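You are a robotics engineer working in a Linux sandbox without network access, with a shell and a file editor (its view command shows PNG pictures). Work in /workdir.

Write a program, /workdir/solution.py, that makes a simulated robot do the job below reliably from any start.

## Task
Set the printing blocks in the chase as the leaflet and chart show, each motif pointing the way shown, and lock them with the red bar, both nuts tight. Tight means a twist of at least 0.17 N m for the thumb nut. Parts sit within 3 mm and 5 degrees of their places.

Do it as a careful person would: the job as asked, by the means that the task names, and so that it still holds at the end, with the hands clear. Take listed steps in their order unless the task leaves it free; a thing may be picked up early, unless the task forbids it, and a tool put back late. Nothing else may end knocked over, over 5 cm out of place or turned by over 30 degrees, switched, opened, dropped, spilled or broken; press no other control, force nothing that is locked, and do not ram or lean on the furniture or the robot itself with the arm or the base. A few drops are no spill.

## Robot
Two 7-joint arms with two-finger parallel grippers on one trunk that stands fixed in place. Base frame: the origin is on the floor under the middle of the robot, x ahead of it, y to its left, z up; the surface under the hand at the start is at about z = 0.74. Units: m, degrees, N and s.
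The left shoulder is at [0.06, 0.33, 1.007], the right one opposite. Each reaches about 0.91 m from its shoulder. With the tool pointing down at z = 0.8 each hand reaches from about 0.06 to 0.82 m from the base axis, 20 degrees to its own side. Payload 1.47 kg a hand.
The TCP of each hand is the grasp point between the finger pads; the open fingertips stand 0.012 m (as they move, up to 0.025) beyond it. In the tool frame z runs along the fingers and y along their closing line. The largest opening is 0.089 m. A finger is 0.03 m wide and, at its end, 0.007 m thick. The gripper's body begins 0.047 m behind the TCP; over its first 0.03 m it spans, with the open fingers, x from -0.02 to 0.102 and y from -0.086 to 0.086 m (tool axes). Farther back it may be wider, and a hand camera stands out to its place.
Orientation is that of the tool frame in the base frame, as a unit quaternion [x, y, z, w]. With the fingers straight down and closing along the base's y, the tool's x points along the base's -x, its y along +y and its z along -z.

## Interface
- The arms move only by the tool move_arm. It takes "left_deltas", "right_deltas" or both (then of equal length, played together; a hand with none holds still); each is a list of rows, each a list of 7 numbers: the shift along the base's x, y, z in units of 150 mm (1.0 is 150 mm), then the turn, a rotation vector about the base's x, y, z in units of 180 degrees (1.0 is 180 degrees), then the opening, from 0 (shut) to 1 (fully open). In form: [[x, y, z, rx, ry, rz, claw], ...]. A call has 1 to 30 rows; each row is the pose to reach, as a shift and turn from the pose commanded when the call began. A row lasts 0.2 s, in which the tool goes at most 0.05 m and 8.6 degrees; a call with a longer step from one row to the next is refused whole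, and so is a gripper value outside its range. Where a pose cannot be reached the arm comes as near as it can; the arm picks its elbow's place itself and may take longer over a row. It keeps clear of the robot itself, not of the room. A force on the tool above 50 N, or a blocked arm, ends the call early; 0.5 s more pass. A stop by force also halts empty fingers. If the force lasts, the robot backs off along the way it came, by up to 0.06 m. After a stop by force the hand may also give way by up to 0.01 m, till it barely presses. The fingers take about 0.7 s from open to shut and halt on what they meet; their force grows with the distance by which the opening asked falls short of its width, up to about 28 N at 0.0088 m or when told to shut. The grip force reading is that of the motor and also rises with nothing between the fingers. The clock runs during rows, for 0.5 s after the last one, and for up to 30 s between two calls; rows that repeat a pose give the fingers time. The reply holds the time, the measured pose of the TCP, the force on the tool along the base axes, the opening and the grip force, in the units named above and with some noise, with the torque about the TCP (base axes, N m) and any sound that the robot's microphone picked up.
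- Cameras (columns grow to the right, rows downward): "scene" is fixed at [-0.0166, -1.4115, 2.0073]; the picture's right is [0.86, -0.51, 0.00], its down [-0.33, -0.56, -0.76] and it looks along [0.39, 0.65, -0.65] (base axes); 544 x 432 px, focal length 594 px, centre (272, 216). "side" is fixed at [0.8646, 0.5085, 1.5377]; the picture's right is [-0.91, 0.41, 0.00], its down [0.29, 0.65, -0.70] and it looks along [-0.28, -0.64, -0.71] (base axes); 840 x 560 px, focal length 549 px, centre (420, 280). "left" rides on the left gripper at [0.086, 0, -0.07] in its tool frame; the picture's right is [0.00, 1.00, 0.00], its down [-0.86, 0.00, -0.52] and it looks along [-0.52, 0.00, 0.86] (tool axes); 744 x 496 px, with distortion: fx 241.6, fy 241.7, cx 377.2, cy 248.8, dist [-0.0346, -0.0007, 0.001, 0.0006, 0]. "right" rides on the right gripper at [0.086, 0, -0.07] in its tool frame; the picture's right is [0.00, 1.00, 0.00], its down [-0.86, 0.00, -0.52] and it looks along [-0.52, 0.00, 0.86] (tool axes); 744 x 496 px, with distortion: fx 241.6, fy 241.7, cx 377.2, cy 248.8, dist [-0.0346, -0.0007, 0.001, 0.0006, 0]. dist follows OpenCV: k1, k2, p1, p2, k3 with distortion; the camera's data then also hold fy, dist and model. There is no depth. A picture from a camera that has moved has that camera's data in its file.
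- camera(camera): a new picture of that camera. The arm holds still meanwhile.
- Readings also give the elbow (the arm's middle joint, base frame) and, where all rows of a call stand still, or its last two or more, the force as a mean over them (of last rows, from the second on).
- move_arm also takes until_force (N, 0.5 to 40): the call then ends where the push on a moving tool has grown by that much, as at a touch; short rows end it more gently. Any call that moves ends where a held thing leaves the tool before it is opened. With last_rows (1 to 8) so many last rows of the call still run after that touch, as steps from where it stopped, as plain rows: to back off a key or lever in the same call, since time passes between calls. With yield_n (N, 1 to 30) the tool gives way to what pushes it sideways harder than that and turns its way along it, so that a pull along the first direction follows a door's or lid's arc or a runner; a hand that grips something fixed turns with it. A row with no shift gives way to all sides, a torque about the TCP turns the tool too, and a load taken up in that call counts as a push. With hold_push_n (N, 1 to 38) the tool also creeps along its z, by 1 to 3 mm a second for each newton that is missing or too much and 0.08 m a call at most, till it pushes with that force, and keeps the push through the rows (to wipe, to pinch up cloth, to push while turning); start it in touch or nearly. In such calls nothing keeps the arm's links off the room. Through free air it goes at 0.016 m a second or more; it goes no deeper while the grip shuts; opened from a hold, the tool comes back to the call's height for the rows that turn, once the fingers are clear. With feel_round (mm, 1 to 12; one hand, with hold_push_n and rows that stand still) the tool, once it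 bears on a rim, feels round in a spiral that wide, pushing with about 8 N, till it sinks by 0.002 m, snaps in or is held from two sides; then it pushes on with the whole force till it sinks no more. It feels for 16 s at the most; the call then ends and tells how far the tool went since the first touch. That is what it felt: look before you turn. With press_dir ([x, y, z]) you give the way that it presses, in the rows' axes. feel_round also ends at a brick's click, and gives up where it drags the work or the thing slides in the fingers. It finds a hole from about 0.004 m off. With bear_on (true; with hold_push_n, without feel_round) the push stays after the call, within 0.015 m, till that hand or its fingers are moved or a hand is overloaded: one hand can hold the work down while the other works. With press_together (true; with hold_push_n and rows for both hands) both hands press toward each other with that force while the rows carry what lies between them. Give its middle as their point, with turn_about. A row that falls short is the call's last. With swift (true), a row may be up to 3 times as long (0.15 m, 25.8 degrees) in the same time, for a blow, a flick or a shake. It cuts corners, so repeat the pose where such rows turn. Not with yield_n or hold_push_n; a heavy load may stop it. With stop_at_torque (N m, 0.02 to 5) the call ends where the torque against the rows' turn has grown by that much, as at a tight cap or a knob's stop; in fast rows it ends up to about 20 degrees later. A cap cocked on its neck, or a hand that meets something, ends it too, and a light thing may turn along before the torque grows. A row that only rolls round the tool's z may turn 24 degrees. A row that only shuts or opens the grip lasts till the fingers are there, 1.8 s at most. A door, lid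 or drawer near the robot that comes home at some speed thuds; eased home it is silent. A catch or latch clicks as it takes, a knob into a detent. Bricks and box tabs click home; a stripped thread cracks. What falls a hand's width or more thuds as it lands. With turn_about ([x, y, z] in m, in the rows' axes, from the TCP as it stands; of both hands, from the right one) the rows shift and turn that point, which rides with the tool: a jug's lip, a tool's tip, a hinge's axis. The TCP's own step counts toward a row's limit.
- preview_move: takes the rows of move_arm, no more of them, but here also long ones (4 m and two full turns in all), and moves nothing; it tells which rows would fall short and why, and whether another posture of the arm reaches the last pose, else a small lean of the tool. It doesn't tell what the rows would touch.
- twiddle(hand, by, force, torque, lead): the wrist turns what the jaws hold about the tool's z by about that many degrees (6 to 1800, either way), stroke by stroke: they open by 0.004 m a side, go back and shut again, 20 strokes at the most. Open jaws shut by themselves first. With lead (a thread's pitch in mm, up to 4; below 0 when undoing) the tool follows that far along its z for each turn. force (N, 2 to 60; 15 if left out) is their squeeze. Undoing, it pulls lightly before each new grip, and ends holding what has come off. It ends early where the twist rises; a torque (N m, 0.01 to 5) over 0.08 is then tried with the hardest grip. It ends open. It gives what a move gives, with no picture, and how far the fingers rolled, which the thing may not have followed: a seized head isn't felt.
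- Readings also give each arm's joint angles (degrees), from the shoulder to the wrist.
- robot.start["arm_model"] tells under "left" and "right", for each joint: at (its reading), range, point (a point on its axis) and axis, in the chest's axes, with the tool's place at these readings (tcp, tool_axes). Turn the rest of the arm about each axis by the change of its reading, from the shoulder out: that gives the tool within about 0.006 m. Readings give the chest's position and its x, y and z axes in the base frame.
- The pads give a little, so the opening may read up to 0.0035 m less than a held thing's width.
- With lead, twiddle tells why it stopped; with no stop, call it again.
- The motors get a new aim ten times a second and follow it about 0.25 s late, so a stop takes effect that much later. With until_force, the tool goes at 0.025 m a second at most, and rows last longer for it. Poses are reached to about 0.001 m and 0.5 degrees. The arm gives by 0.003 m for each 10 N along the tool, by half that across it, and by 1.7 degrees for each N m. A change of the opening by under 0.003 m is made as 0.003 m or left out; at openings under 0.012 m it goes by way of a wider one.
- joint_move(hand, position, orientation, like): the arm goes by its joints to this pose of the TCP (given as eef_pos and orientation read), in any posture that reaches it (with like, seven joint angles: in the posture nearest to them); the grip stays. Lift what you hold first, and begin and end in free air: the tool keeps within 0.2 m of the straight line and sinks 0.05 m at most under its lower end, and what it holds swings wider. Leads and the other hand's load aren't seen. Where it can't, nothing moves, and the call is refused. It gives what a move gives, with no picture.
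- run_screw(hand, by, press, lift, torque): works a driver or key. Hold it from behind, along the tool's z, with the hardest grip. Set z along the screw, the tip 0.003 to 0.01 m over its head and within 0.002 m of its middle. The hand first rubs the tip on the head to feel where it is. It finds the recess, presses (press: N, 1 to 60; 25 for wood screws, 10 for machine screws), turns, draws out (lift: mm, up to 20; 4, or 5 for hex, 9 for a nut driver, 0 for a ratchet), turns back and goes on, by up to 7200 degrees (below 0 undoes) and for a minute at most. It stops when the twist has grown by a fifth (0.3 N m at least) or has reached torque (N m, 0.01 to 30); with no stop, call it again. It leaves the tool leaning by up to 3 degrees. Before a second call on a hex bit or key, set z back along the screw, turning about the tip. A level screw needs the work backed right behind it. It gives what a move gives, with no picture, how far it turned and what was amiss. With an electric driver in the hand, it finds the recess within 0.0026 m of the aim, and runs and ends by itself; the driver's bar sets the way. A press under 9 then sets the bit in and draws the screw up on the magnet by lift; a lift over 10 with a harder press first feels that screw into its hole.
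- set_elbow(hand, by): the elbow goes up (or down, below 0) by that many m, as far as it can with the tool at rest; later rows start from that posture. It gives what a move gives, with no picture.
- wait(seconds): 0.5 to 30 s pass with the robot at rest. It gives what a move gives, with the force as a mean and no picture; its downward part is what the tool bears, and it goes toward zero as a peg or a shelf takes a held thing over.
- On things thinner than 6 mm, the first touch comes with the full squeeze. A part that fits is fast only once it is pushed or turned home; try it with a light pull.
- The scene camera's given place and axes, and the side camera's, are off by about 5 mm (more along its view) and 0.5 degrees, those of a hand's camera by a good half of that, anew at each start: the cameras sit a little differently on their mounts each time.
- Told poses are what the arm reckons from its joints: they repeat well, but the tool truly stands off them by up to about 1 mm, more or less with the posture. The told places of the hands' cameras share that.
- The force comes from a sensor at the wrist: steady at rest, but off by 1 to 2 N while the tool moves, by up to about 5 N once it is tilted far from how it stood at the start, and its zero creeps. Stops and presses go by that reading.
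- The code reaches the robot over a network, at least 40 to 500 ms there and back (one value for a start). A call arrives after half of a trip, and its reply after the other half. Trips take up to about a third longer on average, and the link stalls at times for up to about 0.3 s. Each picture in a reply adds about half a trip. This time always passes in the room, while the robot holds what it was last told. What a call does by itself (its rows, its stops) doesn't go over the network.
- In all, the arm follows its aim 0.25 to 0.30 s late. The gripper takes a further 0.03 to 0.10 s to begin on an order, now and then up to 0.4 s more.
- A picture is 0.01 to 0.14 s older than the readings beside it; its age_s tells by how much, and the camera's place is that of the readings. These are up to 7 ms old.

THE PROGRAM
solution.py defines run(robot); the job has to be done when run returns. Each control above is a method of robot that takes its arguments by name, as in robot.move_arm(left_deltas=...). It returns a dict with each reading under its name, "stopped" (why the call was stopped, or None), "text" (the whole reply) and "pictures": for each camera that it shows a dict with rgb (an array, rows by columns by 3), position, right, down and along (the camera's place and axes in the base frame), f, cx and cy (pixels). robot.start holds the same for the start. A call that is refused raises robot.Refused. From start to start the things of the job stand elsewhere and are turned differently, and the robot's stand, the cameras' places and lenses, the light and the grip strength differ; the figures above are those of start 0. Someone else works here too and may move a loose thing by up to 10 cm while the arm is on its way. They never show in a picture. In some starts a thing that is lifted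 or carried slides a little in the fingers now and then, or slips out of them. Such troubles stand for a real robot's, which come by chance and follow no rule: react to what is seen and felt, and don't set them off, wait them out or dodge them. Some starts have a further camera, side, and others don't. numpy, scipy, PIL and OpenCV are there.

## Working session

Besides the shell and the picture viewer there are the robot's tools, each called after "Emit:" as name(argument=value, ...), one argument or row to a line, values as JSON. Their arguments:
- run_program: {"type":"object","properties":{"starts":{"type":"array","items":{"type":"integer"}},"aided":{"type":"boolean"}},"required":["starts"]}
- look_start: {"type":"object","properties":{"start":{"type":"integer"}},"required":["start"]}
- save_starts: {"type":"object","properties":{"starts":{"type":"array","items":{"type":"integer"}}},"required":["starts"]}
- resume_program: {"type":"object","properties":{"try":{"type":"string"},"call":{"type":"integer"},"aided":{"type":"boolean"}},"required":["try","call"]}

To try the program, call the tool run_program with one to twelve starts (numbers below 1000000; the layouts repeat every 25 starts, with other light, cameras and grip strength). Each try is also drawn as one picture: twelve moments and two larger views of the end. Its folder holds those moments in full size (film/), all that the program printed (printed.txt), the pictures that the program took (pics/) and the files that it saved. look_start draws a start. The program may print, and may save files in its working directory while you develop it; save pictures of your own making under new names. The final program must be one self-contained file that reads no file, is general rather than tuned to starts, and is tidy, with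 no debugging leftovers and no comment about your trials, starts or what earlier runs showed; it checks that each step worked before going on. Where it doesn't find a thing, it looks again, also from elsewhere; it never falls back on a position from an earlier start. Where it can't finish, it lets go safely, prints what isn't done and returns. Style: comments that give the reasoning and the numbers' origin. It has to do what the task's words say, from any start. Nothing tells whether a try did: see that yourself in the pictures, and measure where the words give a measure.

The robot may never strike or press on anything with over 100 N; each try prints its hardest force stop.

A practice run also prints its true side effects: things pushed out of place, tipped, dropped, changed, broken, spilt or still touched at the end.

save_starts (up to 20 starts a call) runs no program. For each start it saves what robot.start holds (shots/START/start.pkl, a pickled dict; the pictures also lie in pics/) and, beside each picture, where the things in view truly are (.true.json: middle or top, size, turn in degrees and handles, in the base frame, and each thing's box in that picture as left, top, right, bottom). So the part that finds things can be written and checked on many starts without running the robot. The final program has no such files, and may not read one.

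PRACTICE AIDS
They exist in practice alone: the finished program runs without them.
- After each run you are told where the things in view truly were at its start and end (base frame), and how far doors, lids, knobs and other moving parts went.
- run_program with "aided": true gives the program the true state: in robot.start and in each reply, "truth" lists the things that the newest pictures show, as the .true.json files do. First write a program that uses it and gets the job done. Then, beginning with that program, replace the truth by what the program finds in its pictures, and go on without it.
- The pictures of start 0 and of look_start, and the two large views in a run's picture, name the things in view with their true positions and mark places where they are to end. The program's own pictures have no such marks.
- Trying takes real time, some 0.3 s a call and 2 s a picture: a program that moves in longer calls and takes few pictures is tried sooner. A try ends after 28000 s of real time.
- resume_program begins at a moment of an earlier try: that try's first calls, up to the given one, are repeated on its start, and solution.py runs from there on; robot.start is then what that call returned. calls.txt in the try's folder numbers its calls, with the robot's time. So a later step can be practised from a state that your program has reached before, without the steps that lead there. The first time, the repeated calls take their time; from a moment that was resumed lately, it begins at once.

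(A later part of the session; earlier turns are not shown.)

```bash
cd /workdir; cat src/3_hand.py; cat src/4_plan.py
```

```text
# ---------------------------------------------------------------------------------------------
# Moving
# ---------------------------------------------------------------------------------------------
FULL_OPENING = 0.0888
CRUISE = TABLE + 0.09       # a held part then hangs 20 mm over the filled chase
SWING = TABLE + 0.13        # 0.05 m lower, the fingertips are still 20 mm over everything
STROKE = 160                # degrees that a nut is turned with one grip
HOVER = 45 * MM             # from here the camera has the part in the middle of its picture


class Mishap(Exception):
    """A step didn't come out as planned; the job goes on after a new look."""


def tool_pose(position, heading, lean=0.0):
    """The tool pointing down, its camera toward `heading` and its fingers leaning that way."""
    T = pose(*position)
    T[:3, :3] = Rotation.from_euler("ZYX", (heading, -lean, 180), degrees=True).as_matrix()
    return T


def path(start, end, step, yaw=None):
    """Poses from start to end, at most `step` and 8 degrees apart, turning round z by `yaw`."""
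    yaw = wrap(yaw_of(end) - yaw_of(start)) if yaw is None else yaw
    rest = Rotation.from_matrix((pose(yaw=yaw) @ start)[:3, :3].T @ end[:3, :3]).as_rotvec()
    shift = end[:3, 3] - start[:3, 3]
    turn = np.hypot(yaw, np.degrees(np.linalg.norm(rest)))
    count = int(max(np.linalg.norm(shift) / step, turn / 8) + 0.99)
    poses = []
    for t in np.arange(1, count + 1) / count:
        T = pose(yaw=t * yaw) @ start @ small_move((0, 0, 0, *(t * rest)))
        T[:3, 3] = start[:3, 3] + t * shift
        poses.append(T)
    return poses


class Hand:
    """One arm: its readings, its camera and its moves, given as poses of the tool."""

    def __init__(self, robot, name):
        self.robot, self.name = robot, name
        self.side = 1 if name == "left" else -1
        model = robot.start["arm_model"][name]
        self.shoulder = np.add(robot.start["chest position"], model["point"][0])
        self.mount, self.calibrated = np.eye(4), False
        self.table_colour = None
        self.parked = False
        self.read(robot.start)
        self.aim = self.T               # the commanded pose, from which rows are counted
        self.asked = self.opening

    def read(self, reply):
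        self.T = pose(*reply[self.name + "_eef_pos"])
        self.T[:3, :3] = Rotation.from_quat(reply[self.name + "_orientation"]).as_matrix()
        self.opening = reply[self.name + "_opening"]
        self.joints = reply[self.name + "_joint angles"]

    def command(self, control, **arguments):
        """Use a control that moves the tool by itself."""
        reply = control(hand=self.name, **arguments)
        self.read(reply)
        self.aim = self.T
        return reply

    def bearing(self, T):
        return np.degrees(np.arctan2(T[1, 3] - self.shoulder[1], T[0, 3] - self.shoulder[0]))

    def wrist_roll(self, T):
        """The last joint's angle, counted like a yaw: 0 with the camera away from the shoulder."""
        return wrap(yaw_of(T) - self.bearing(T))

    def strain(self, T):
        """0 for an easy pose, about 1 at a limit of the arm and infinite beyond it.

        By the arm model the wrist's centre lies 0.247 m behind the TCP and 0.076 m beside the
        tool's axis, and at most 0.649 m from the shoulder. The last joint turns 175 degrees
        each way, of which the elbow's swing can take 40. Leaning is easy only away from the shoulder.
        """
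        wrist = T[:3, 3] - 0.247 * T[:3, 2] - self.shoulder
        along = wrist @ T[:3, 2]
        stretch = np.hypot(along, np.sqrt(wrist @ wrist - along ** 2) - 0.076)
        roll = abs(self.wrist_roll(T))
        outward, sideways = (pose(yaw=-self.bearing(T)) @ T)[:2, 2]
        lean = np.hypot(min(outward, 0), sideways)
        if not 0.17 < stretch < 0.637 or roll > 135 or wrist[0] < 0.12 or lean > 0.75:
            return np.inf
        return (roll / 135) ** 4 + (lean / 0.6) ** 4 + max(stretch - 0.61, 0.25 - stretch, 0) / 0.03

    def drawn_in(self, T, radius=0.6):
        """The pose, moved toward the shoulder till it is no farther off than `radius`."""
        out = (T[:3, 3] - self.shoulder) * (1, 1, 0)
        return shifted(T, out * min(radius / np.linalg.norm(out) - 1, 0))

    def play(self, poses, trust=0.3, **options):
        """Go through the poses. Returns why the arm stopped early, or None.

        Joint friction leaves the tool about 0.5 mm off its aim at random. Going by the reading
        in the share `trust` takes out the error that a stop has put into the reckoned aim. What
        the fingers grip may pull the tool off its aim, so then the reading isn't trusted.
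        """
        for first in range(0, len(poses), 20):          # 20 rows turn by under 180 degrees
            start, part = self.aim, poses[first:first + 20]
            rows = np.array([[*(T[:3, 3] - start[:3, 3]) / 0.15,
                              *Rotation.from_matrix(T[:3, :3] @ start[:3, :3].T).as_rotvec() / np.pi,
                              min(self.asked / FULL_OPENING, 1.0)] for T in part])
            reply = self.robot.move_arm(**{self.name + "_deltas": rows.tolist()}, **options)
            self.read(reply)
            end = part[-1]
            error = self.T[:3, 3] - end[:3, 3]
            if reply["stopped"] or np.linalg.norm(error) > 6 * MM or turn_between(end, self.T) > 3:
                self.aim = self.T
                return reply["stopped"] or "the arm fell short"
            turn = Rotation.from_matrix(end[:3, :3].T @ self.T[:3, :3]).as_rotvec()
            self.aim = shifted(end @ small_move((0, 0, 0, *(trust * turn))), trust * error)
        return None

    def follow(self, poses):
        """Go through poses in free air, where any stop is a mishap."""
        stopped = self.play(poses + poses[-1:] or [self.aim])
        if stopped:
            raise Mishap(stopped)

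    def move(self, target):
        self.follow(path(self.aim, target, 0.02))

    def push(self, by):
        """Creep by this shift or to a touch. The arm is 0.25 s late and gives about 0.2 mm for
        each newton, so rows of 1.5 mm end some 10 N over the force asked for."""
        self.play(path(self.aim, shifted(self.aim, by), 1.5 * MM), until_force=8)

    def descend(self, target, up=(0, 0, 1), beyond=0.0):
        """Come down on the target, and on by `beyond`, unless the tool touches something first.

        Returns how far short of the target it is; after a touch it has given way by up to 2 mm.
        """
        up = np.array(up)
        above, end = shifted(target, 28 * MM * up), shifted(target, -beyond * up)
        self.play(path(self.aim, above, 4 * MM) + path(above, end, 2.5 * MM), until_force=7)
        return (self.T - target)[:3, 3] @ up

    def lift(self, by=HOVER):
        self.move(raised(self.aim, by))

    def route(self, target):
        """The poses that lead to the target at a safe height.

        Turns are made near the robot, away from the leaflet and the limit of reach, and the
        way round that the last joint allows.
        """
        up, over = (raised(T, max(CRUISE - T[2, 3], 0)) for T in (self.aim, target))
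        a, b = (up, over) if turn_between(up, over) < 15 else map(self.drawn_in, (up, over))
        yaw = wrap(yaw_of(b) - yaw_of(a))
        roll = self.side * self.joints[6] + yaw - (self.bearing(b) - self.bearing(self.aim))
        yaw -= 360 * round((roll - self.wrist_roll(b)) / 360)
        return (path(self.aim, up, 0.02) + path(up, a, 0.04) + path(a, b, 0.04, yaw)
                + path(b, over, 0.04) + path(over, target, 0.02))

    def travel(self, target):
        self.parked = False
        self.follow(self.route(target))

    def swing(self, target):
        """Bring the empty hand to the target, with the elbow on top.

        In rows the elbow creeps round the arm till the first joint is at its end, so a long way
        goes by the joints. As that may stray and sink by 0.05 m, it is done high and drawn in.
        """
        if apart(self.aim, target) > 0.12 or turn_between(self.aim, target) > 45 or abs(self.joints[2]) > 30:
            start, end = (self.drawn_in(raised(T, max(SWING - T[2, 3], 0)), 0.65) for T in (self.aim, target))
            if not np.allclose(start, self.aim):
                self.play(self.route(start))
            like = [-self.side * self.bearing(end), 0, 0, 110, 0, 70, self.side * self.wrist_roll(end)]
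            try:
                self.command(self.robot.joint_move, position=end[:3, 3].tolist(), like=list(map(float, like)),
                             orientation=Rotation.from_matrix(end[:3, :3]).as_quat().tolist())
            except self.robot.Refused:
                pass                    # rows will have to do
        self.travel(target)

    def park(self):
        if not self.parked:
            self.swing(tool_pose((0.3, 0.55 * self.side, TABLE + 0.26), 40 * self.side))
            self.parked = True

    def rolled(self, angle):
        """The poses of a roll round the tool's z (clockwise from above), as fast as rows allow."""
        return [self.aim @ pose(yaw=a) for a in np.linspace(0, angle, int(abs(angle) / 23.5) + 2)[1:]]

    def stroke(self, start, torque):
        """Grip afresh at `start` and turn clockwise. Returns whether the twist reached `torque`."""
        opening = self.asked
        self.follow(self.rolled(yaw_of(inv(self.aim) @ start)) + [start])
        self.set_opening(0.0)
        stopped = self.play(self.rolled(STROKE), trust=0, stop_at_torque=torque)
        self.set_opening(opening)
        return "torque" in (stopped or "")

    def set_opening(self, opening):
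        self.asked = opening
        self.play([self.aim], trust=0)

    def look(self):
        picture = self.robot.camera(camera=self.name)["pictures"][self.name]
        view = View(picture, self.T, self.opening, self.mount, self.table_colour)
        self.table_colour = view.table_colour
        return view


# ---------------------------------------------------------------------------------------------
# Planning
# ---------------------------------------------------------------------------------------------
Place = namedtuple("Place", "name kind T")              # T in the chase's frame
Grip = namedtuple("Grip", "T width cost")               # T: the tool in the part's frame
Move = namedtuple("Move", "cost hand grip part drop")   # drop: where the part is to be let go

FINGER_GAP = 4 * MM         # between each open finger and the part


def leaflet():
    """The places, in the leaflet's order. Blocks are 40 mm long and spacers 20 mm."""
    lanes = {column: (2.5 - column) * PITCH for column in (1, 2, 3, 4)}
    places = [Place(f"the spacer of column {column}", "spacer", pose(-10 * MM, lanes[column], PLATE))
              for column in (2, 4)]
    for column, y in lanes.items():
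        first, motifs = (20 * MM, ODD_COLUMN) if column % 2 else (40 * MM, EVEN_COLUMN)
        places += [Place(f"the {motif} of column {column}", motif, pose(-first - 40 * MM * row, y, PLATE, yaw))
                   for row, (motif, yaw) in enumerate(motifs)]
    places.append(Place("the bar", "bar", pose(STUD_X, 0, PLATE)))
    places += [Place(f"the {name} nut", "nut", pose(STUD_X, y, PLATE + BAR_THICK))
               for name, y in (("left", STUD_Y), ("right", -STUD_Y))]
    return places


def make_grips(kind):
    """The ways to hold a part from above. Leaning about the closing line adds reach."""
    # Each style: turns, width, height of the fingertips, how far they stay short of the middle
    # (mm), largest lean, cost. A deep grip leaves the part room to slide in; the shallow ones
    # are for tight corners.
    square, round_about = (0, 90, 180, 270), range(0, 360, 20)
    leans = (0, 4, 8, 12, 16, 20, 25, 29, 33, 37, 41, 45)
    if kind in TOPPLED:     # closing along y it can be tipped; along x only taken out of a corner
        x, y, z = TOPPLED[kind].size
        styles = [(turns, width, max(z - depth, 3), 0, 37, cost) for depth, cost in ((24, 0), (15, 1), (9, 3))
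                  for turns, width in (((0, 180), y), ((90, 270), x))]
        leans = range(-25, 36, 10)
    elif kind in MOTIFS:      # at 7.5 mm the tips meet the rails just as the block meets the floor
        styles = [(square, 40, 4, 0, 37, 0), (square, 40, 7.5, 0, 16, 0.3), (square, 40, 12, 11, 37, 3)]
    elif kind == "spacer":
        styles = [((90, 270), 20, 3, 0, 37, 0), ((0, 180), 40, 3, 0, 37, 0), ((0, 180), 40, 9.5, 0, 0, 5)]
    elif kind == "bar":     # by the ends or the sides of its handle
        styles = [((0, 180), 60, 11.5, 0, 45, 0.5), ((90, 270), 12, 11.5, 0, 16, 0)]
    else:
        styles = [(round_about, 25, 3, 0, 37, 0), (round_about, 25, 6, 8, 0, 3)]
    grips = []
    for turns, width, height, short, most, cost in styles:
        for turn, lean in itertools.product(turns, leans):
            if lean <= most:
                # A leaning finger, 30 mm wide, holds with its lower corner: bring that to the part.
                tips = np.array([min(0.35 * lean, 9) - short, 0, height + 15 * abs(np.sin(np.radians(lean)))])
                T = pose(yaw=turn) @ tool_pose(tips * MM, 0, lean) @ pose(z=-tip_reach(width * MM))
                grips.append(Grip(T, width * MM, cost + abs(lean) / 10))
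    return grips


GRIPS = {kind: make_grips(kind) for kind in (*KIT, *TOPPLED)}


@functools.lru_cache
def finger_points(opening):
    """Points on the fingers in the tool's frame: 7.7 mm thick, and 13 mm from 17 mm up."""
    profile = [(0, 0), *((np.interp(up, (8, 17), (7.7, 13)), up) for up in (0, 4, 8, 11, 14, 17, 23, 30))]
    return np.array([(x, side * (opening / 2 / MM + out), tip_reach(opening) / MM - up)
                     for out, up in profile
                     for side in (-1, 1) for x in range(-15, 16, 3)]) * MM


# Corners of the camera, of the finger links and of the body, in the tool's frame.
BODY_POINTS = np.array([(x, side * y, z) for side in (-1, 1) for x, y, z in (
    (105, 25, -47), (115, 25, -80), (20, 86, -47), (-20, 86, -47), (-30, 30, -47), (-50, 20, -110))]) * MM


class Table:
    """What is known of the table, and the choice of the next move."""

    def __init__(self, hands, chase, boards):
        self.hands, self.chase, self.boards = hands, chase, boards
        self.middle = chase.T @ pose(STUD_X / 2)
        self.loose, self.placed = [], {}        # the placed parts by the name of their place
        self.area = None
        self.failed = []                        # poses of the tool that have led to a mishap
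        self.doubted = []                       # parts that a close look didn't bear out

    def others(self, part=None):
        return [thing for thing in (self.chase, *self.placed.values(), *self.loose) if thing is not part]

    def missing(self):
        """The kinds of which a part isn't accounted for, and what these become by falling over."""
        short = Counter(KIT) - Counter(thing.kind for thing in self.others())
        for part in self.loose:
            if part.kind in TOPPLED:
                short -= Counter([kind for kind in TOPPLED[part.kind].kinds if kind in short][:1])
        return [*short, *(kind for kind, toppled in TOPPLED.items() if short.keys() & toppled.kinds)]

    def add(self, found):
        for part in best_apart(found):
            if part.kind in self.missing():
                self.loose.append(part)

    def search(self, views, kinds):
        """What looks like these kinds anywhere on the bare table, the likeliest first."""
        found = []
        for kind in kinds:
            guesses = matches(views, Thing(kind, pose(0.55, -0.05, TABLE)), 0.72, least=0.5)
            found += self.confirm(views, guesses, 8)
        return best_apart(part for part in found if not any(
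            part.kind == other.kind and apart(part.T, other.T) < 10 * MM for other in self.doubted))

    def find_loose(self, views):
        """Find the parts that stand upright on the bare table."""
        self.loose = []
        self.add(self.search(views, [kind for kind in self.missing() if kind in KIT]))

    def hints(self, views):
        """Yield places where a missing part may have fallen over; it takes a close look to tell."""
        for part in self.search(views, self.missing())[:3]:
            yield part.T

    def find_strays(self, views, near):
        """Find missing parts that have fallen on the chase or on others, and may lean."""
        found = []
        for kind in self.missing():
            guesses = [guess for height in range(0, 41, 8)
                       for guess in matches(views, Thing(kind, pose(*near[:2, 3], TABLE + height * MM)), 0.17, least=0.3)
                       if self.has_space(guess, 8 * MM)]
            found += [fit_askew(views, guess, self.others()) for guess in best_apart(guesses)[:6]]
        self.add([part for part in found if part.score > 0.35 and self.has_space(part, 4 * MM)])
        return found

    def has_space(self, guess, give, part=None):
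        """Whether the guess, made smaller by `give` all round, is clear of all things but `part`."""
        points = guess.corners(give)
        others = [other for other in self.others(part) if (guess.kind, other.kind) != ("nut", "chase")]     # studs
        return points[:, 2].min() > TABLE and all(other.distance(points) > 0 for other in others)

    def mark_area(self):
        """Note the hull of the chase and the parts as first seen: there is table for certain."""
        corners = transform(self.chase.T, self.chase.shape.edges[:, 0])
        self.area = self.area or Delaunay([*corners[:, :2], *(part.T[:2, 3] for part in self.loose)])

    def confirm(self, views, guesses, most, part=None):
        """Those of the first guesses in free space whose edges fit too.

        Pattern times edges scores 0.5 to 0.9 for a part, and under 0.35 for a chance likeness.
        """
        found = []
        for guess in itertools.islice((guess for guess in guesses if self.has_space(guess, 4 * MM, part)), most):
            found.append(fit(views, guess, self.others(part), ASKEW if guess.astray else ON_TABLE))
            found[-1].score *= guess.score
        return [thing for thing in best_apart(found) if thing.score > 0.38]

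    def find_again(self, part, view):
        """Measure a part anew. It may have been moved, by up to 0.1 m."""
        for radius, turn in ((8 * MM, 10), (0.12, 180)):
            for seen in self.confirm([view], matches([view], part, radius, turn), 4, part):
                part.T, part.score = seen.T, seen.score
                return
        self.doubted.append(part)
        raise Mishap(f"the {part.kind} isn't where it was")

    def room(self, points, part=None):
        """The least distance from the points to the boards or to any thing but `part`.

        The boards lean back by about 28 degrees, of which 22 are counted on.
        """
        middle = points.mean(0)
        room = min([thing.distance(points) for thing in self.others(part)
                    if thing.kind in ("chase", "bar") or np.hypot(*(thing.T - pose(*middle))[:2, 3]) < 0.16])
        foremost = points[:, 0] - 0.4 * (points[:, 2] - TABLE)
        near = self.boards[self.boards[:, 0] < foremost.max() + room + 5 * MM]
        beside = abs(points[:, 1, None] - near[:, 1]) < 15 * MM
        return min(room, (near[:, 0] - 5 * MM - foremost[:, None])[beside].min(initial=np.inf))

    def pose_cost(self, hand, tool, opening, part=None):
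        """The cost of bringing the fingers to a pose; infinite if they don't get there."""
        cost = hand.strain(tool)
        if cost < np.inf:
            fingers, body = transform(tool, finger_points(opening)), transform(tool, BODY_POINTS)
            # The body is known less well than the fingers, so it keeps farther off.
            room = min(self.room(fingers, part), self.room(body, part) - 4 * MM,
                       fingers[:, 2].min() - TABLE + 3 * MM, body[:, 2].min() - TABLE - 15 * MM)
            cost += max(4 - room / MM, 0) if room > 1.2 * MM else np.inf
            cost += 4 * sum(np.exp(-(apart(tool, T) / (8 * MM)) ** 2 - (turn_between(tool, T) / 20) ** 2)
                            for T in self.failed if apart(tool, T) < 20 * MM)
        return cost

    def grip_cost(self, hand, grip, T, part):
        return self.pose_cost(hand, T @ grip.T, grip.width + 2 * FINGER_GAP, part)

    def holds(self, part):
        """The ways to pick a part up where it lies."""
        ways = [Move(grip.cost + self.grip_cost(hand, grip, part.T, part) + 0.3 * hand.parked, hand, grip, part, None)
                for hand in self.hands for grip in GRIPS[part.kind]]
        return [way for way in ways if way.cost < np.inf]

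    def deliveries(self, place, part=None):
        """The ways to hold a part so that it can be put in at its place.

        A block goes into its lane 6 mm short and slides home in the fingers. If there is to be
        a finger in front of it, or the arm is too short, it goes in farther back and is pushed.
        """
        goal = self.chase.T @ place.T
        drops = [(back, extra) for back, extra in ((6, 0), (17, 2), (45, 2.5))
                 if place.T[0, 3] - back * MM > STUD_X + 30 * MM] or [(0, 0)]       # clear of the studs
        turns = range(0, 360, max(SHAPES[place.kind].symmetry, 60))
        ways = []
        for hand, grip in itertools.product(self.hands, GRIPS[place.kind]):
            options = [(extra + self.grip_cost(hand, grip, raised(drop, 2.5 * MM), part), drop)
                       for back, extra in drops for turn in turns
                       for drop in [shifted(goal, -back * MM * self.chase.T[:3, 0]) @ pose(yaw=turn)]]
            cost, drop = min(options, key=lambda option: option[0])
            if cost < np.inf:
                ways.append(Move(cost, hand, grip, None, drop))
        return ways

    def free_spots(self, part, near):
        """Poses on the table with room for the part and for fingers, the nearest first."""
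        grid = [pose(x, y, TABLE) for x in np.arange(0.3, 0.75, 0.025) for y in np.arange(-0.6, 0.6, 0.025)]
        outline = part.shape.edges[::3, 0]
        for spot in sorted(grid, key=lambda spot: sum(apart(spot, T) for T in near)):
            if self.area.find_simplex(spot[:2, 3]) >= 0 and self.room(spot[None, :3, 3], part) > 55 * MM:
                for yaw in range(0, min(part.shape.symmetry, 360), 30):
                    points = transform(spot @ pose(yaw=yaw), outline)
                    if self.room(points, part) > 25 * MM and (self.area.find_simplex(points[:, :2]) >= 0).all():
                        yield spot @ pose(yaw=yaw)

    def by_way_of_table(self, part, deliveries):
        """The best move of a part to a spot from where it can go to its place, or None."""
        holds, best = self.holds(part), None
        deliveries = deliveries or [Move(0, hand, grip, part, None) for hand in self.hands for grip in GRIPS[part.kind]]
        turns = [pose(yaw=turn) for turn in range(0, 360, max(part.shape.symmetry, 60))]
        spots = self.free_spots(part, (part.T, self.chase.T @ pose(STUD_X))) if holds else ()
        for count, spot in enumerate(spots):
            if best and best.cost < 2 + count / 50:     # grow less choosy as the spots get farther
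                break
            then = min(way.cost + way.grip.cost + way.hand.strain(spot @ turn @ way.grip.T)
                       for way in deliveries for turn in turns[:4])
            for way, turn in itertools.product(holds if then < np.inf else (), turns):
                cost = then + way.cost + way.hand.strain(spot @ turn @ way.grip.T)
                if cost < (best.cost if best else np.inf):
                    best = way._replace(cost=cost, drop=spot @ turn)
        return best

    def tipping(self, part):
        """The best move that sets a toppled part down tipped past its balance, or None."""
        tipped = Thing(part.kind, small_move((0, 0, 0, 0, -np.radians(TOPPLED[part.kind].tip), 0)))
        corners, best = tipped.corners(), None
        holds = [way for way in self.holds(part) if abs(way.grip.T[1, 1]) > 0.9]
        spots = self.free_spots(part, (part.T, self.chase.T @ pose(STUD_X))) if holds else ()
        for count, spot in enumerate(spots):
            if best and best.cost < 2 + count / 50:
                break
            for way, turn in itertools.product(holds, range(0, 360, part.shape.symmetry)):
                fingers = transform(tipped.T @ way.grip.T, finger_points(way.grip.width))
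                lowest = min(corners[:, 2].min(), fingers[:, 2].min())
                drop = spot @ pose(yaw=turn) @ pose(10 * MM - corners[:, 0].mean(), 0, -lowest) @ tipped.T
                least = best.cost if best else np.inf
                if way.cost + way.hand.strain(drop @ way.grip.T) < least:
                    cost = way.cost + self.grip_cost(way.hand, way.grip, raised(drop, MM), part)
                    best = way._replace(cost=cost, drop=drop) if cost < least else best
        return best

    def in_line(self, part, place, back=3 * MM):
        """Whether the part sits at its place or up to `back` short of it, the right way round."""
        x, y, z = (inv(self.chase.T) @ part.T - place.T)[:3, 3]
        turn = wrap(yaw_of(inv(self.chase.T @ place.T) @ part.T), part.shape.symmetry)
        return (part.kind == place.kind and -back < x < 3 * MM and abs(y) < 3 * MM and abs(turn) < 5
                and z < 3.5 * MM + NUT_TRAVEL * (part.kind == "nut") and tilt_of(part.T) < 7)

    def seated(self, place):
        """A loose part that has only to be pushed or turned home at this place, or None."""
        back = 55 * MM if place.kind in LANE_PARTS else 3 * MM
        return next((part for part in self.loose if part.astray and self.in_line(part, place, back)), None)

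    def strays(self, place):
        """The parts that lie on the chase or on others and don't belong there, the highest first."""
        return sorted((part for part in self.loose if part.astray and part is not self.seated(place)
                       and not any(self.in_line(part, other) for other in leaflet())), key=lambda part: -part.T[2, 3])

    def direct(self, parts, deliveries):
        """The best move of one of the parts straight to its place, or None."""
        # The columns are set from left to right, so the parts on the left are used up first.
        moves = [way._replace(cost=way.cost + hold.cost - 2 * part.T[1, 3], part=part)
                 for part in parts for hold in self.holds(part)
                 for way in deliveries if way.hand is hold.hand and way.grip is hold.grip]
        return min(moves, key=lambda move: move.cost, default=None)

    def aside(self, parts, deliveries=None):
        """The best move of one of the parts to a free spot on the table, or None."""
        moves = [part.kind in TOPPLED and self.tipping(part) or self.by_way_of_table(part, deliveries)
                 for part in parts]
        return min(filter(None, moves), key=lambda move: move.cost, default=None)

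    def next_move(self, place):
        """The next move toward filling the place, and whether it ends at the place."""
        strays = self.strays(place)
        parts = strays or [part for part in self.loose if part.kind == place.kind]
        if not strays:
            deliveries = self.deliveries(place)
        elif len(strays) == 1 and strays[0].kind == place.kind and not self.seated(place):
            deliveries = self.deliveries(place, strays[0])
        else:
            deliveries = []
        move = self.direct(parts, deliveries)
        if move:
            return move, True
        if deliveries or strays:
            # A part that is hemmed in is freed by moving a neighbour away.
            neighbours = [thing for thing in self.loose if thing not in parts
                          and any(apart(thing.T, part.T) < 0.08 for part in parts)]
            move = self.aside(parts, deliveries) or self.aside(neighbours)
        if not move:
            raise Mishap("no part for it is within reach")
        return move, False
```

```bash
cd /workdir; cat src/5_job.py; cat dev/log.py; cat build.sh
```

```text
# ---------------------------------------------------------------------------------------------
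# The job
# ---------------------------------------------------------------------------------------------
SURVEYS = (((0.37, 0.42), (0.62, 0.4), (0.62, 0.1), (0.37, 0.1)),
           ((0.3, 0.58), (0.52, 0.56), (0.7, 0.26), (0.48, 0.25), (0.54, 0.0), (0.3, 0.22)))
TIGHT = 0.19                # N m: the 0.17 asked for, and twice the noise of the reading
FIRM = 0.3                  # N m: more than this isn't needed


class Job:
    def __init__(self, robot):
        self.robot = robot
        self.hands = [Hand(robot, name) for name in ("left", "right")]
        self.hand = self.hands[0]       # the one at work; the other is parked
        self.table = None
        self.picked_at = None           # where the tool took the part that it holds
        self.suspects = []              # where the hand was at mishaps: a part may have fallen there
        self.upset = True               # whether the table has to be looked over
        self.proof_due = False          # whether the lanes have to be
        self.faults = []

    def use(self, hand):
        for other in self.hands:
            if other is not hand:
                other.park()
        self.hand = hand

    # Finding things ---------------------------------------------------------------------------

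    def overview(self, spots):
        """Pictures by both hands from 0.3 m up, the cameras looking nearly straight down."""
        views = []
        for hand in sorted(self.hands, key=lambda hand: hand.parked):
            self.use(hand)
            hand.asked = FULL_OPENING
            own = []
            for x, y in spots:
                hand.swing(tool_pose((x, y * hand.side, TABLE + 0.2), 0, 25))
                own.append(hand.look())
            if not hand.calibrated:
                mount, score = calibrate(own)
                if score < 0.7:
                    raise Mishap(f"the {hand.name} camera could not be calibrated")
                hand.mount, hand.calibrated = mount, True
                for view in own:
                    view.set_mount(mount)
            views += own
        return views

    def hover(self, centre, x=-0.05, y=0.0):
        """Bring the camera of the nearer hand 0.21 m over a spot; x and y put its fingers beside it."""
        self.use(min(self.hands, key=lambda hand: abs(hand.bearing(centre)) + 5 * hand.parked))
        self.hand.asked = FULL_OPENING
        position = (max(centre[0, 3] + x, 0.3), centre[1, 3] + y, TABLE + 0.11)
        self.hand.swing(self.hand.drawn_in(tool_pose(position, 0, 25), 0.68))

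    def look_round(self, centre):
        """Four close pictures, of which at least two show each point within 0.12 m of the centre."""
        views = []
        for x, y in ((-0.11, 0.07), (-0.02, 0.07), (-0.02, -0.07), (-0.11, -0.07)):
            self.hover(centre, x, y)
            views.append(self.hand.look())
        return views

    def find_chase(self, views):
        for guess in matches(views, Thing("chase", pose(0.65, 0, TABLE)), 0.4, turn=30)[:3]:
            chase = fit(views, guess, (), leeway((5, 5, 0), (0, 0, 3)), (6, 4, 2.5, 1.5, 1.5))
            if chase.score > 0.3:
                return Table(self.hands, chase, find_boards(views, chase.T[0, 3] + 0.05))
        return None

    def survey(self):
        """Find all the parts that aren't placed. While any is missing, look from more places."""
        if self.table and all(apart(self.hand.T, T) > 0.06 for T in self.suspects):
            self.suspects = [self.hand.T, *self.suspects[:2]]
        views = []
        for spots in SURVEYS:
            views += self.overview(spots)
            self.table = table = self.table or self.find_chase(views)
            if table:
                table.find_loose(views)
                table.mark_area()
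                for centre in itertools.chain([table.middle], self.suspects, table.hints(views)):
                    if table.missing():
                        table.find_strays(self.look_round(centre), centre)
                if not table.missing():
                    return
        if not self.table:
            raise Mishap("the chase isn't to be seen")

    def see_chase(self, view, held=()):
        """The chase as this picture has it, which takes out what the arm is off by here."""
        chase = fit([view], self.table.chase, [*self.table.placed.values(), *held],
                    leeway((1, 1, 0.7), (0.1, 0.1, 0.2)), (6, 4, 2.5, 1.5, 1.5))
        return chase if chase.score > 0.3 else self.table.chase

    def offset(self, part, place):
        """Look at a part that was put in. Returns how far it is from its place (x, y in mm)."""
        view = self.hand.look()
        chase = self.see_chase(view, [part])
        correction = chase.T @ inv(self.table.chase.T)
        seen = fit([view], Thing(part.kind, correction @ part.T), [chase, *self.table.placed.values()],
                   leeway((2, 2, 0.2), (0, 0, 1)), (6, 4, 2.5, 1.5, 1.5))
        if seen.score < 0.35:
            raise Mishap(f"{place.name} isn't where it was let go")
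        part.T = inv(correction) @ seen.T
        return (inv(chase.T) @ seen.T - place.T)[:2, 3] / MM

    # Handling ---------------------------------------------------------------------------------

    def pick(self, part, grip):
        """Look at the part from close by and grip it. False if it isn't as it was planned for."""
        hand = self.hand
        hand.asked = grip.width + 2 * FINGER_GAP
        hand.swing(part.T @ pose(z=HOVER) @ grip.T)
        before = part.T
        self.table.find_again(part, hand.look())
        if apart(before, part.T) > 6 * MM or self.table.grip_cost(hand, grip, part.T, part) == np.inf:
            return False
        if hand.descend(part.T @ grip.T, up=part.T[:3, 2]) > 4.5 * MM:
            raise Mishap(f"the fingers met something beside the {part.kind}")
        hand.set_opening(0.0)
        self.check_grip(grip)
        self.picked_at = hand.aim
        return True

    def check_grip(self, grip):
        if abs(self.hand.opening - grip.width) > 3.5 * MM:
            raise Mishap("the part isn't in the fingers as it should be")

    def bring(self, part, grip, drop):
        """Carry the part over `drop`. Returns a picture from there and the part as it is held."""
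        hand = self.hand
        hand.travel(raised(drop @ grip.T, HOVER))
        self.check_grip(grip)
        view = hand.look()
        return view, fit_held(view, Thing(part.kind, hand.T @ inv(grip.T)))

    def let_go(self):
        self.picked_at = None
        self.hand.set_opening(self.hand.opening + 2 * FINGER_GAP)
        self.hand.lift()

    def set_down(self, part, grip, spot):
        view, held = self.bring(part, grip, spot)
        if self.hand.descend(spot @ inv(held.T) @ view.tool, beyond=4 * MM) > 8 * MM:
            raise Mishap("something lies where the part was to be set down")
        self.let_go()
        part.T = spot
        if tilt_of(spot) > 5:           # it has fallen on another face
            self.survey()

    def put_in(self, part, grip, drop, place):
        """Put the held part in at its place, by way of `drop`."""
        hand, table = self.hand, self.table
        inside = inv(table.chase.T) @ raised(drop, NUT_TRAVEL * (place.kind == "nut"))
        # A part that misses stands on a rim, 8 mm or more too high. It gets a second look, and
        # is then tried beside: the chamfers take up 1.2 mm, so steps of 1.8 mm miss nothing.
        for back, aside in ((0, 0), (0, 0), (2, 1.8), (2, -1.8)):
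            view, held = self.bring(part, grip, drop)
            chase = self.see_chase(view, [held])
            in_hand = inv(view.tool) @ held.T
            seat = chase.T @ pose(-back * MM * (place.kind in LANE_PARTS), aside * MM) @ inside @ inv(in_hand)
            high = hand.descend(seat, beyond=3 * MM) > 4.5 * MM
            if place.kind == "nut" or place.kind == "bar" and high:
                hand.play([hand.aim] * 3, trust=1, feel_round=4, hold_push_n=6, press_dir=[0, 0, -1])
                high = hand.T[2, 3] - seat[2, 3] > 3.5 * MM
            if not high:
                break
        else:
            raise Mishap(f"{place.name} doesn't go in")
        short = place.T[0, 3] - (inv(chase.T) @ seat @ in_hand)[0, 3]
        if place.kind in LANE_PARTS and short < 10 * MM:
            hand.lift(1.5 * MM)
            hand.push((short + 2 * MM) * chase.T[:3, 0])
            inside = shifted(inside, (min((inv(chase.T) @ hand.T @ in_hand - inside)[0, 3], short), 0, 0))
        part.T = table.chase.T @ inside
        self.let_go()

    def push_home(self, part, place):
        """Push a part up its lane with the shut fingers, low down if the rails and studs allow."""
        table = self.table
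        ahead = table.chase.T[:3, 0]
        home = table.chase.T @ pose(*place.T[:3, 3])
        behind = part.shape.boxes[0, 1, 0] + 15 * MM            # half the part and half a finger
        way = apart(part.T, home) + 9 * MM                      # from 7 mm behind it to 2 mm beyond
        ways = []
        for hand, aside, lean, up in itertools.product(self.hands, (0, -6, 6, -9, 9), (0, 5, 10, 15, 20), (3, 11)):
            tips = (2 * MM - behind - way, aside * MM, (up + 15 * np.sin(np.radians(lean))) * MM)
            start = home @ tool_pose(tips, 0, lean) @ pose(z=-tip_reach(0))
            cost = table.pose_cost(hand, start, 0, part) + hand.strain(shifted(start, way * ahead))
            ways.append((cost + abs(aside) / 3 + lean / 10 + up / 8 + 2 * hand.parked, hand, start))
        cost, hand, start = min(ways, key=lambda way: way[0])
        if cost == np.inf:
            raise Mishap("there is no room to push it home")
        self.use(hand)
        hand.asked = 0.0
        hand.swing(raised(start, HOVER))
        if hand.descend(start) > 4.5 * MM:
            table.failed.append(start)
            raise Mishap("the fingers met something behind it")
        hand.push(way * ahead)
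        hand.move(shifted(hand.aim, -5 * MM * ahead))
        hand.lift(HOVER + 10 * MM)
        part.T = shifted(part.T, (home - part.T)[:3, 3] @ ahead * ahead)

    def tighten(self, nut, place):
        """Run the nut down its stud and nip it up. Returns whether it then resists as it should."""
        hand = self.hand
        stud = self.see_chase(hand.look(), [nut]).T @ place.T
        # The fingertips stay 3 mm over the bar, so that only the nut resists them.
        start = tool_pose(raised(stud, 3 * MM + tip_reach(25 * MM))[:3, 3], hand.bearing(stud) + STROKE / 2)
        hand.asked = 25 * MM + 2 * FINGER_GAP
        hand.swing(raised(start, HOVER))
        if hand.descend(start) > 4.5 * MM:
            raise Mishap(f"the fingers met something beside {place.name}")
        # Six turns take 14 strokes. At about 0.2 N m the pads begin to ride over the knurls,
        # and each further stroke adds a little.
        any(hand.stroke(start, TIGHT) for _ in range(20))
        for _ in range(3):
            hand.stroke(start, FIRM)
        tight = any(hand.stroke(start, TIGHT) for _ in range(5))
        hand.lift()
        nut.T = self.table.chase.T @ place.T
        return tight

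    # The order of work ------------------------------------------------------------------------

    def settle(self, part, place):
        """Bring home a part that is in its lane or on its stud, and check it."""
        tight = place.kind != "nut" or self.tighten(part, place)
        x, y = self.offset(part, place)
        for _ in range(3):
            if place.kind in LANE_PARTS and x < -2 and abs(y) < 3:
                self.push_home(part, place)
                x, y = self.offset(part, place)
        # A picture tells the place to about 1.5 mm; a part that has missed it is much farther off.
        if max(abs(x), abs(y)) > 3.5:
            raise Mishap(f"{place.name} doesn't sit in its place")
        self.table.loose.remove(part)
        self.table.placed[place.name] = part
        if not tight:
            self.faults.append(f"{place.name} may not be tight")

    def proofread(self):
        """Look over the lanes, and close up any whose last part has been knocked back."""
        table = self.table
        last = {place.T[1, 3]: place for place in leaflet() if place.name in table.placed}
        if last and all(place.kind in LANE_PARTS for place in last.values()):
            views = self.look_round(table.middle)
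            for place in last.values():
                part = table.placed[place.name]
                for seen in table.confirm(views, matches(views, part, 30 * MM, 5), 1, part):
                    if table.in_line(seen, place, 30 * MM) and not table.in_line(seen, place, 2 * MM):
                        part.T = seen.T
                        self.push_home(part, place)
        self.proof_due = False

    def work_on(self, place):
        """One move toward filling the place; it may only clear the way or bring a part nearer."""
        part = self.table.seated(place)
        if part and not self.table.strays(place):
            self.hover(part.T)
            return self.settle(part, place)
        move, direct = self.table.next_move(place)
        self.use(move.hand)
        self.table.failed.append(move.part.T @ move.grip.T)     # till it has worked
        if self.pick(move.part, move.grip):
            if direct:
                self.put_in(move.part, move.grip, move.drop, place)
                self.settle(move.part, place)
            else:
                self.set_down(move.part, move.grip, move.drop)
        self.table.failed.pop()

    def get_clear(self):
        """Put back what is still in the fingers, open them and lift the hand."""
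        hand = self.hand
        if self.picked_at is None and hand.T[2, 3] > CRUISE:
            return
        if self.picked_at is not None and hand.opening > 5 * MM:
            hand.play(hand.route(raised(self.picked_at, HOVER)))
            hand.descend(raised(hand.aim, self.picked_at[2, 3] - hand.aim[2, 3]), beyond=3 * MM)
        self.let_go()

    def fill(self, place):
        """Work on a place till it is filled; after a mishap, see first how things lie now."""
        self.proof_due |= place.kind == "bar"
        for _ in range(15):
            try:
                if self.upset:
                    self.get_clear()
                    self.survey()
                    self.upset = False
                if self.proof_due and not self.table.strays(place):
                    self.proofread()
                self.work_on(place)
                if place.name in self.table.placed:
                    self.suspects, self.table.failed, self.table.doubted = [], [], []
                    return True
            except (Mishap, self.robot.Refused) as mishap:
                print(f"{place.name}: {mishap}")
                self.upset = self.proof_due = True
        return False

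    def do(self):
        left = list(itertools.dropwhile(self.fill, leaflet()))
        with contextlib.suppress(Mishap, self.robot.Refused):
            self.get_clear()
        with contextlib.suppress(Mishap, self.robot.Refused):
            self.hand.park()
        print("Not done:" if left or self.faults else "Done.", "; ".join(self.faults + [place.name for place in left]))


def run(robot):
    Job(robot).do()


# ======================= development logging (not part of the final program) ==================
import pickle as _pk, time as _time, traceback as _tb
_log = open('log.txt', 'w', buffering=1)
_n = dict(shot=0, call=0)
def L(*a): print(*a, file=_log)
def _p(T): return '(%.1f %.1f %.1f y%.1f t%.1f)' % (*(T[:3, 3] * 1000), yaw_of(T), tilt_of(T))
_look = Hand.look
def _logged_look(self):
    v = _look(self)
    pic = dict(right=v.told[:3,0], down=v.told[:3,1], along=v.told[:3,2], position=v.told[:3,3],
               f=v.focal[0], fy=v.focal[1], cx=v.centre[0], cy=v.centre[1], dist=v.dist)
    with open('shots.pkl', 'ab') as f:
        _pk.dump(dict(h=self.name, pic=pic, call=_n['call'], tool=self.T, opening=self.opening, mount=self.mount.copy(), table=self.table_colour), f)
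    v.number = _n['shot']; _n['shot'] += 1
    L('      [shot', v.number, self.name, 'call', _n['call'], ']')
    return v
Hand.look = _logged_look
class _Spy:
    def __init__(self, robot): self._r = robot; self.start = robot.start; self.Refused = robot.Refused
    def __getattr__(self, name):
        f = getattr(self._r, name)
        def g(**k):
            reply = f(**k); _n['call'] += 1
            if name != 'camera':
                h = k.get('hand') or ('left' if 'left_deltas' in k else 'right')
                extra = [l for l in reply['text'].split('\n') if l.strip() and not any(x in l for x in ('_eef','_ori','_ft_','_open','_grip','_joint','_elbow','chest','clock','joints allow','_mean'))]
                q = Rotation.from_quat(reply[h + '_orientation']).as_matrix()
                L('      .%d %.0fs %s %s' % (_n['call'], reply['clock'], name[:4], h[0]), '[%.1f %.1f %.1f]' % tuple(np.array(reply[h + '_eef_pos']) * 1000), 'h%.1f' % np.degrees(np.arctan2(q[1,0], q[0,0])),
                  'o%.1f g%.0f' % (reply[h + '_opening'] * 1000, reply[h + '_grip_force']), 'F', reply[h + '_ft_force'], 'tz%.3f' % reply[h + '_ft_torque'][2], np.round(reply[h + '_joint angles']).astype(int), 'e%.2f' % reply[h + '_elbow'][2],
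                  'uf' if 'until_force' in k else '', ' | '.join(extra)[:300])
            elif reply.get('truth'):
                _n['truth'] = reply['truth']
                with open('truth.pkl', 'ab') as fh: _pk.dump((_n['shot'], reply['truth']), fh)
                odd = ['%s%s y%.0f t%.0f' % (t['name'].split()[0], np.round(np.array(t['centre']) * 1000).astype(int), t['yaw'] + 90, t['tilt']) for t in reply['truth'] if t['tilt'] > 3 and t['centre'][2] < 0.795]
                if odd != _n.get('odd') and odd: L('      TRUE', ' '.join(odd))
                _n['odd'] = odd
            return reply
        return g
_fit = fit
def fit(views, thing, *a, **k):
    r = _fit(views, thing, *a, **k)
    if not _n.get('quiet') and (len(views) < 8 or thing.kind == 'chase'):
        d = inv(thing.T) @ r.T
        L('      fit', thing.kind, [getattr(v, 'number', -1) for v in views], 'pre %.2f score %.2f' % (thing.score, r.score), _p(r.T), 'd', np.round(d[:3, 3] * 1000, 1), np.round(np.degrees(Rotation.from_matrix(d[:3, :3]).as_rotvec()), 1))
        with open('fits.pkl', 'ab') as f:
            _pk.dump(dict(shots=[getattr(v, 'number', -1) for v in views], kind=thing.kind, T0=thing.T, T=r.T, score=r.score), f)
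    return r
def _quiet(f):
    def g(*a, **k):
        _n['quiet'] = _n.get('quiet', 0) + 1
        try: return f(*a, **k)
        finally: _n['quiet'] -= 1
    return g
_held = _quiet(fit_held)
def fit_held(view, guess):
    r = _held(view, guess); d = (r.T - guess.T)[:3, 3] / MM
    L('      held', guess.kind, [view.number], '%.2f' % r.score, 'a%.1f z%.1f c%.1f' % (d @ np.cross(view.tool[:3, 1], (0, 0, 1)), d[2], d @ view.tool[:3, 1]), 'SLID' if np.linalg.norm(d) > 3 else '')
    with open('fits.pkl', 'ab') as f: _pk.dump(dict(shots=[view.number], kind=guess.kind, T0=guess.T, T=r.T, score=r.score, held=True), f)
    return r
Table.find_strays = _quiet(Table.find_strays)
def _trace(cls, name, show=None):
    f = getattr(cls, name)
    def g(self, *a, **k):
        t = _time.process_time()
        if cls is Job: L(' ', name, *[x.name if isinstance(x, (Place, Hand)) else x.kind + _p(x.T) if isinstance(x, Thing) else '' for x in a])
        r = f(self, *a, **k)
        if show: L('   =', name, show(self, r, *a), '%.1fs' % (_time.process_time() - t))
        return r
    setattr(cls, name, g)
for _m in [m for m in vars(Job) if m[0] != '_' and m not in ('offset', 'find_chase', 'check_grip', 'use', 'see_chase', 'let_go', 'hover', 'do', 'fill', 'bring')]: _trace(Job, _m)
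_trace(Job, 'offset', lambda s, r, *a: np.round(r, 1))
_trace(Hand, 'descend', lambda s, r, *a: '%.1f' % (r * 1000))
_trace(Hand, 'stroke', lambda s, r, *a: '%s %s' % (a[1], r))
_cal = calibrate
def calibrate(v):
    m, sc = _cal(v); L('   calibrate', np.round(m[:3, 3] * 1000, 1), '%.2f' % sc); return m, sc
for _m in ('find_loose', 'find_strays'): _trace(Table, _m, lambda s, r, *a: str(s.missing()) + ' ' + ' '.join('%s(%.0f,%.0f,%.0f t%.0f)%.2f' % (p.kind[:2] + (p.kind[-5:] if p.kind in TOPPLED else ""), *p.T[:3, 3] * 1000, tilt_of(p.T), p.score) for p in s.loose[::-1]))
_trace(Table, 'next_move', lambda s, r, *a: 'direct %s cost %.1f %s %s%s lean %.0f width %.0f drop %s' % (r[1], r[0].cost, r[0].hand.name, r[0].part.kind, _p(r[0].part.T), 180 - tilt_of(r[0].grip.T), r[0].grip.width * 1000, _p(r[0].drop)))
_print = print
def print(*a, **k):
    _print(*a, **k)
    if 'file' not in k: _print('PRINT', *a, file=_log)
_run = run
def run(robot):
    try: _run(_Spy(robot))
    except BaseException:
        L(_tb.format_exc()); raise
#!/bin/sh
cd /workdir
case "$1" in
final) cat src/[1-9]*.py > solution.py;;
stress) cat src/[1-9]*.py dev/log.py dev/stress.py > solution.py; [ -n "$2" ] && echo "STRESS.update($2)" >> solution.py;;
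topple) cat src/[1-9]*.py dev/log.py dev/topple.py > solution.py; [ -n "$2" ] && echo "TOPPLE.update($2)" >> solution.py;;
*) cat src/[1-9]*.py dev/log.py > solution.py;;
esac
python -c "import ast;ast.parse(open('solution.py').read())" && wc -l solution.py
```

```bash
cd /workdir; grep -n -B14 -A8 "fell short" runs/022_start41/log.txt | cut -c1-260; echo ------; grep -n -B14 -A8 "fell short" runs/022_start43/log.txt | cut -c1-260
```

```text
637-      fit nut [77] pre 0.93 score 1.00 (643.2 22.0 738.5 y-1.0 t0.0) d [ 0.5  0.5 -0. ] [0. 0. 0.]
638-      .356 686s move r [642.6 21.4 766.5] h19.2 o32.9 g0 F [0.2, -1.1, 0.1] tz0.000 [31 56  1 66  0 58 12] e1.13 uf 
639-   = descend 0.0 0.0s
640-      .357 687s move r [642.6 21.4 766.7] h19.2 o24.8 g28 F [0.1, -1.0, 0.3] tz0.000 [31 56  1 66  0 58 12] e1.13  
641-  put_in nut(643.2 22.0 738.5 y-1.0 t0.0)   the left nut
642-      .358 690s move r [522.9 -115.3 831.0] h20.0 o24.8 g28 F [0.4, -1.0, -0.4] tz-0.010 [ 25  18   0 118   0  44   5] e1.27  
643-      [shot 78 right call 359 ]
644-      held nut [78] 0.88 a0.3 z-0.4 c-0.1 
645-      fit chase [78] pre 0.60 score 0.74 (700.0 -200.7 739.3 y-0.1 t0.0) d [-0.6 -0.2 -0.7] [0.  0.  0.1]
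646-      .360 694s move r [522.4 -115.7 790.8] h20.0 o24.8 g28 F [-1.5, -2.0, 4.2] tz-0.020 [ 25  22   0 119   0  39   5] e1.26 uf 
647-   = descend -0.6 0.0s
648-      .361 711s move r [520.8 -116.2 789.9] h19.1 o24.4 g28 F [-1.4, -4.3, 10.4] tz-0.020 [ 25  21   0 122  -1  34   7] e1.26  the right tool went since the first touch: [-0.0018, -0.0005, -0.0009]
649-      .362 712s move r [520.8 -116.2 789.9] h19.1 o32.6 g0 F [0.6, -1.1, 0.1] tz0.000 [ 25  21   0 122  -1  34   7] e1.26  
650-      .363 714s move r [518.7 -115.5 828.6] h19.6 o32.6 g0 F [0.5, -1.1, -0.1] tz0.000 [ 25  16   1 121  -1  40   6] e1.27  
651:PRINT the left nut: the arm fell short
652-  get_clear
653-      .364 715s move r [518.8 -115.4 828.8] h19.6 o40.3 g0 F [0.5, -1.1, -0.1] tz0.000 [ 25  16   1 121  -1  40   6] e1.27  
654-      .365 717s move r [518.8 -115.0 873.6] h19.6 o40.3 g0 F [0.5, -1.2, 0.0] tz0.000 [ 24  12   1 119  -1  47   6] e1.28  
655-  survey
656-  overview 
657-      .366 719s join r [369.7 -420.2 939.4] h0.0 o40.3 g0 F [0.5, -1.0, -0.2] tz0.050 [-55 -55  34 164  52  52 -57] e1.21  
658-      .367 721s move r [370.4 -419.9 940.9] h0.2 o88.4 g0 F [0.5, -1.2, -0.2] tz0.060 [-55 -55  34 164  52  52 -57] e1.21  
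659-      [shot 79 right call 368 ]
------
706-      fit nut [68] pre 0.94 score 0.99 (634.3 -454.6 739.7 y-1.0 t0.0) d [-0.   0.2 -0.1] [0. 0. 0.]
707-      .407 843s move r [634.1 -454.5 767.7] h-1.0 o32.9 g0 F [-0.1, 1.1, -0.8] tz-0.020 [-12  37   0  99   0  44 -11] e1.21 uf 
708-   = descend 0.1 0.0s
709-      .408 844s move r [634.1 -454.5 767.9] h-1.0 o24.8 g23 F [-0.1, 1.0, -0.6] tz-0.020 [-12  37   0  99   0  44 -11] e1.21  
710-  put_in nut(634.3 -454.6 739.7 y-1.0 t0.0)   the right nut
711-      .409 848s move r [523.2 -184.8 830.9] h0.2 o24.8 g23 F [0.0, 0.7, -1.2] tz-0.020 [  9  14   8 124  -3  42  20] e1.28  
712-      [shot 69 right call 410 ]
713-      held nut [69] 0.93 a0.5 z-0.5 c0.0 
714-      fit chase [69] pre 0.60 score 0.75 (700.0 -99.5 739.2 y0.1 t0.1) d [-0.3 -0.3 -0.8] [-0.1 -0.  -0. ]
715-      .411 853s move r [522.7 -184.6 791.9] h0.2 o24.8 g23 F [-0.4, 1.5, 0.1] tz-0.010 [ 10  19   8 125  -5  37  21] e1.27 uf stopped in row 16 (right hand): the force on the tool changed by as much as was asked; the commanded pose now lies on the row's li
716-   = descend 0.6 0.0s
717-      .412 871s move r [521.3 -184.9 790.5] h-1.1 o24.8 g22 F [-1.4, 1.2, 11.0] tz-0.020 [ 11  18   7 127  -6  34  23] e1.27  the right tool went since the first touch: [-0.0014, -0.0003, -0.0012]
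718-      .413 872s move r [521.8 -185.3 790.4] h-1.0 o32.9 g0 F [0.1, 1.1, -0.5] tz-0.020 [ 11  18   7 127  -6  34  23] e1.27  
719-      .414 874s move r [520.3 -187.2 828.6] h-1.0 o32.9 g0 F [-0.3, 0.8, -0.5] tz-0.030 [ 10  13   7 126  -4  40  22] e1.28  
720:PRINT the right nut: the arm fell short
721-  get_clear
722-      .415 875s move r [519.9 -187.0 828.6] h-1.0 o40.7 g0 F [-0.4, 1.1, -0.5] tz-0.030 [ 10  13   7 126  -4  40  22] e1.28  
723-      .416 877s move r [520.3 -187.2 874.2] h-1.0 o40.7 g0 F [-0.4, 1.0, -0.5] tz-0.030 [ 10   8   8 124  -3  47  21] e1.29  
724-  survey
725-  overview 
726-      .417 879s join r [370.1 -420.7 939.9] h0.1 o40.7 g0 F [-0.8, 0.8, -0.7] tz-0.090 [-55 -54  34 164  52  52 -58] e1.21  
727-      .418 881s move r [370.2 -419.1 939.9] h-0.2 o88.8 g0 F [-0.9, 0.4, -1.0] tz-0.060 [-55 -55  34 164  52  52 -57] e1.21  
728-      [shot 70 right call 419 ]
```

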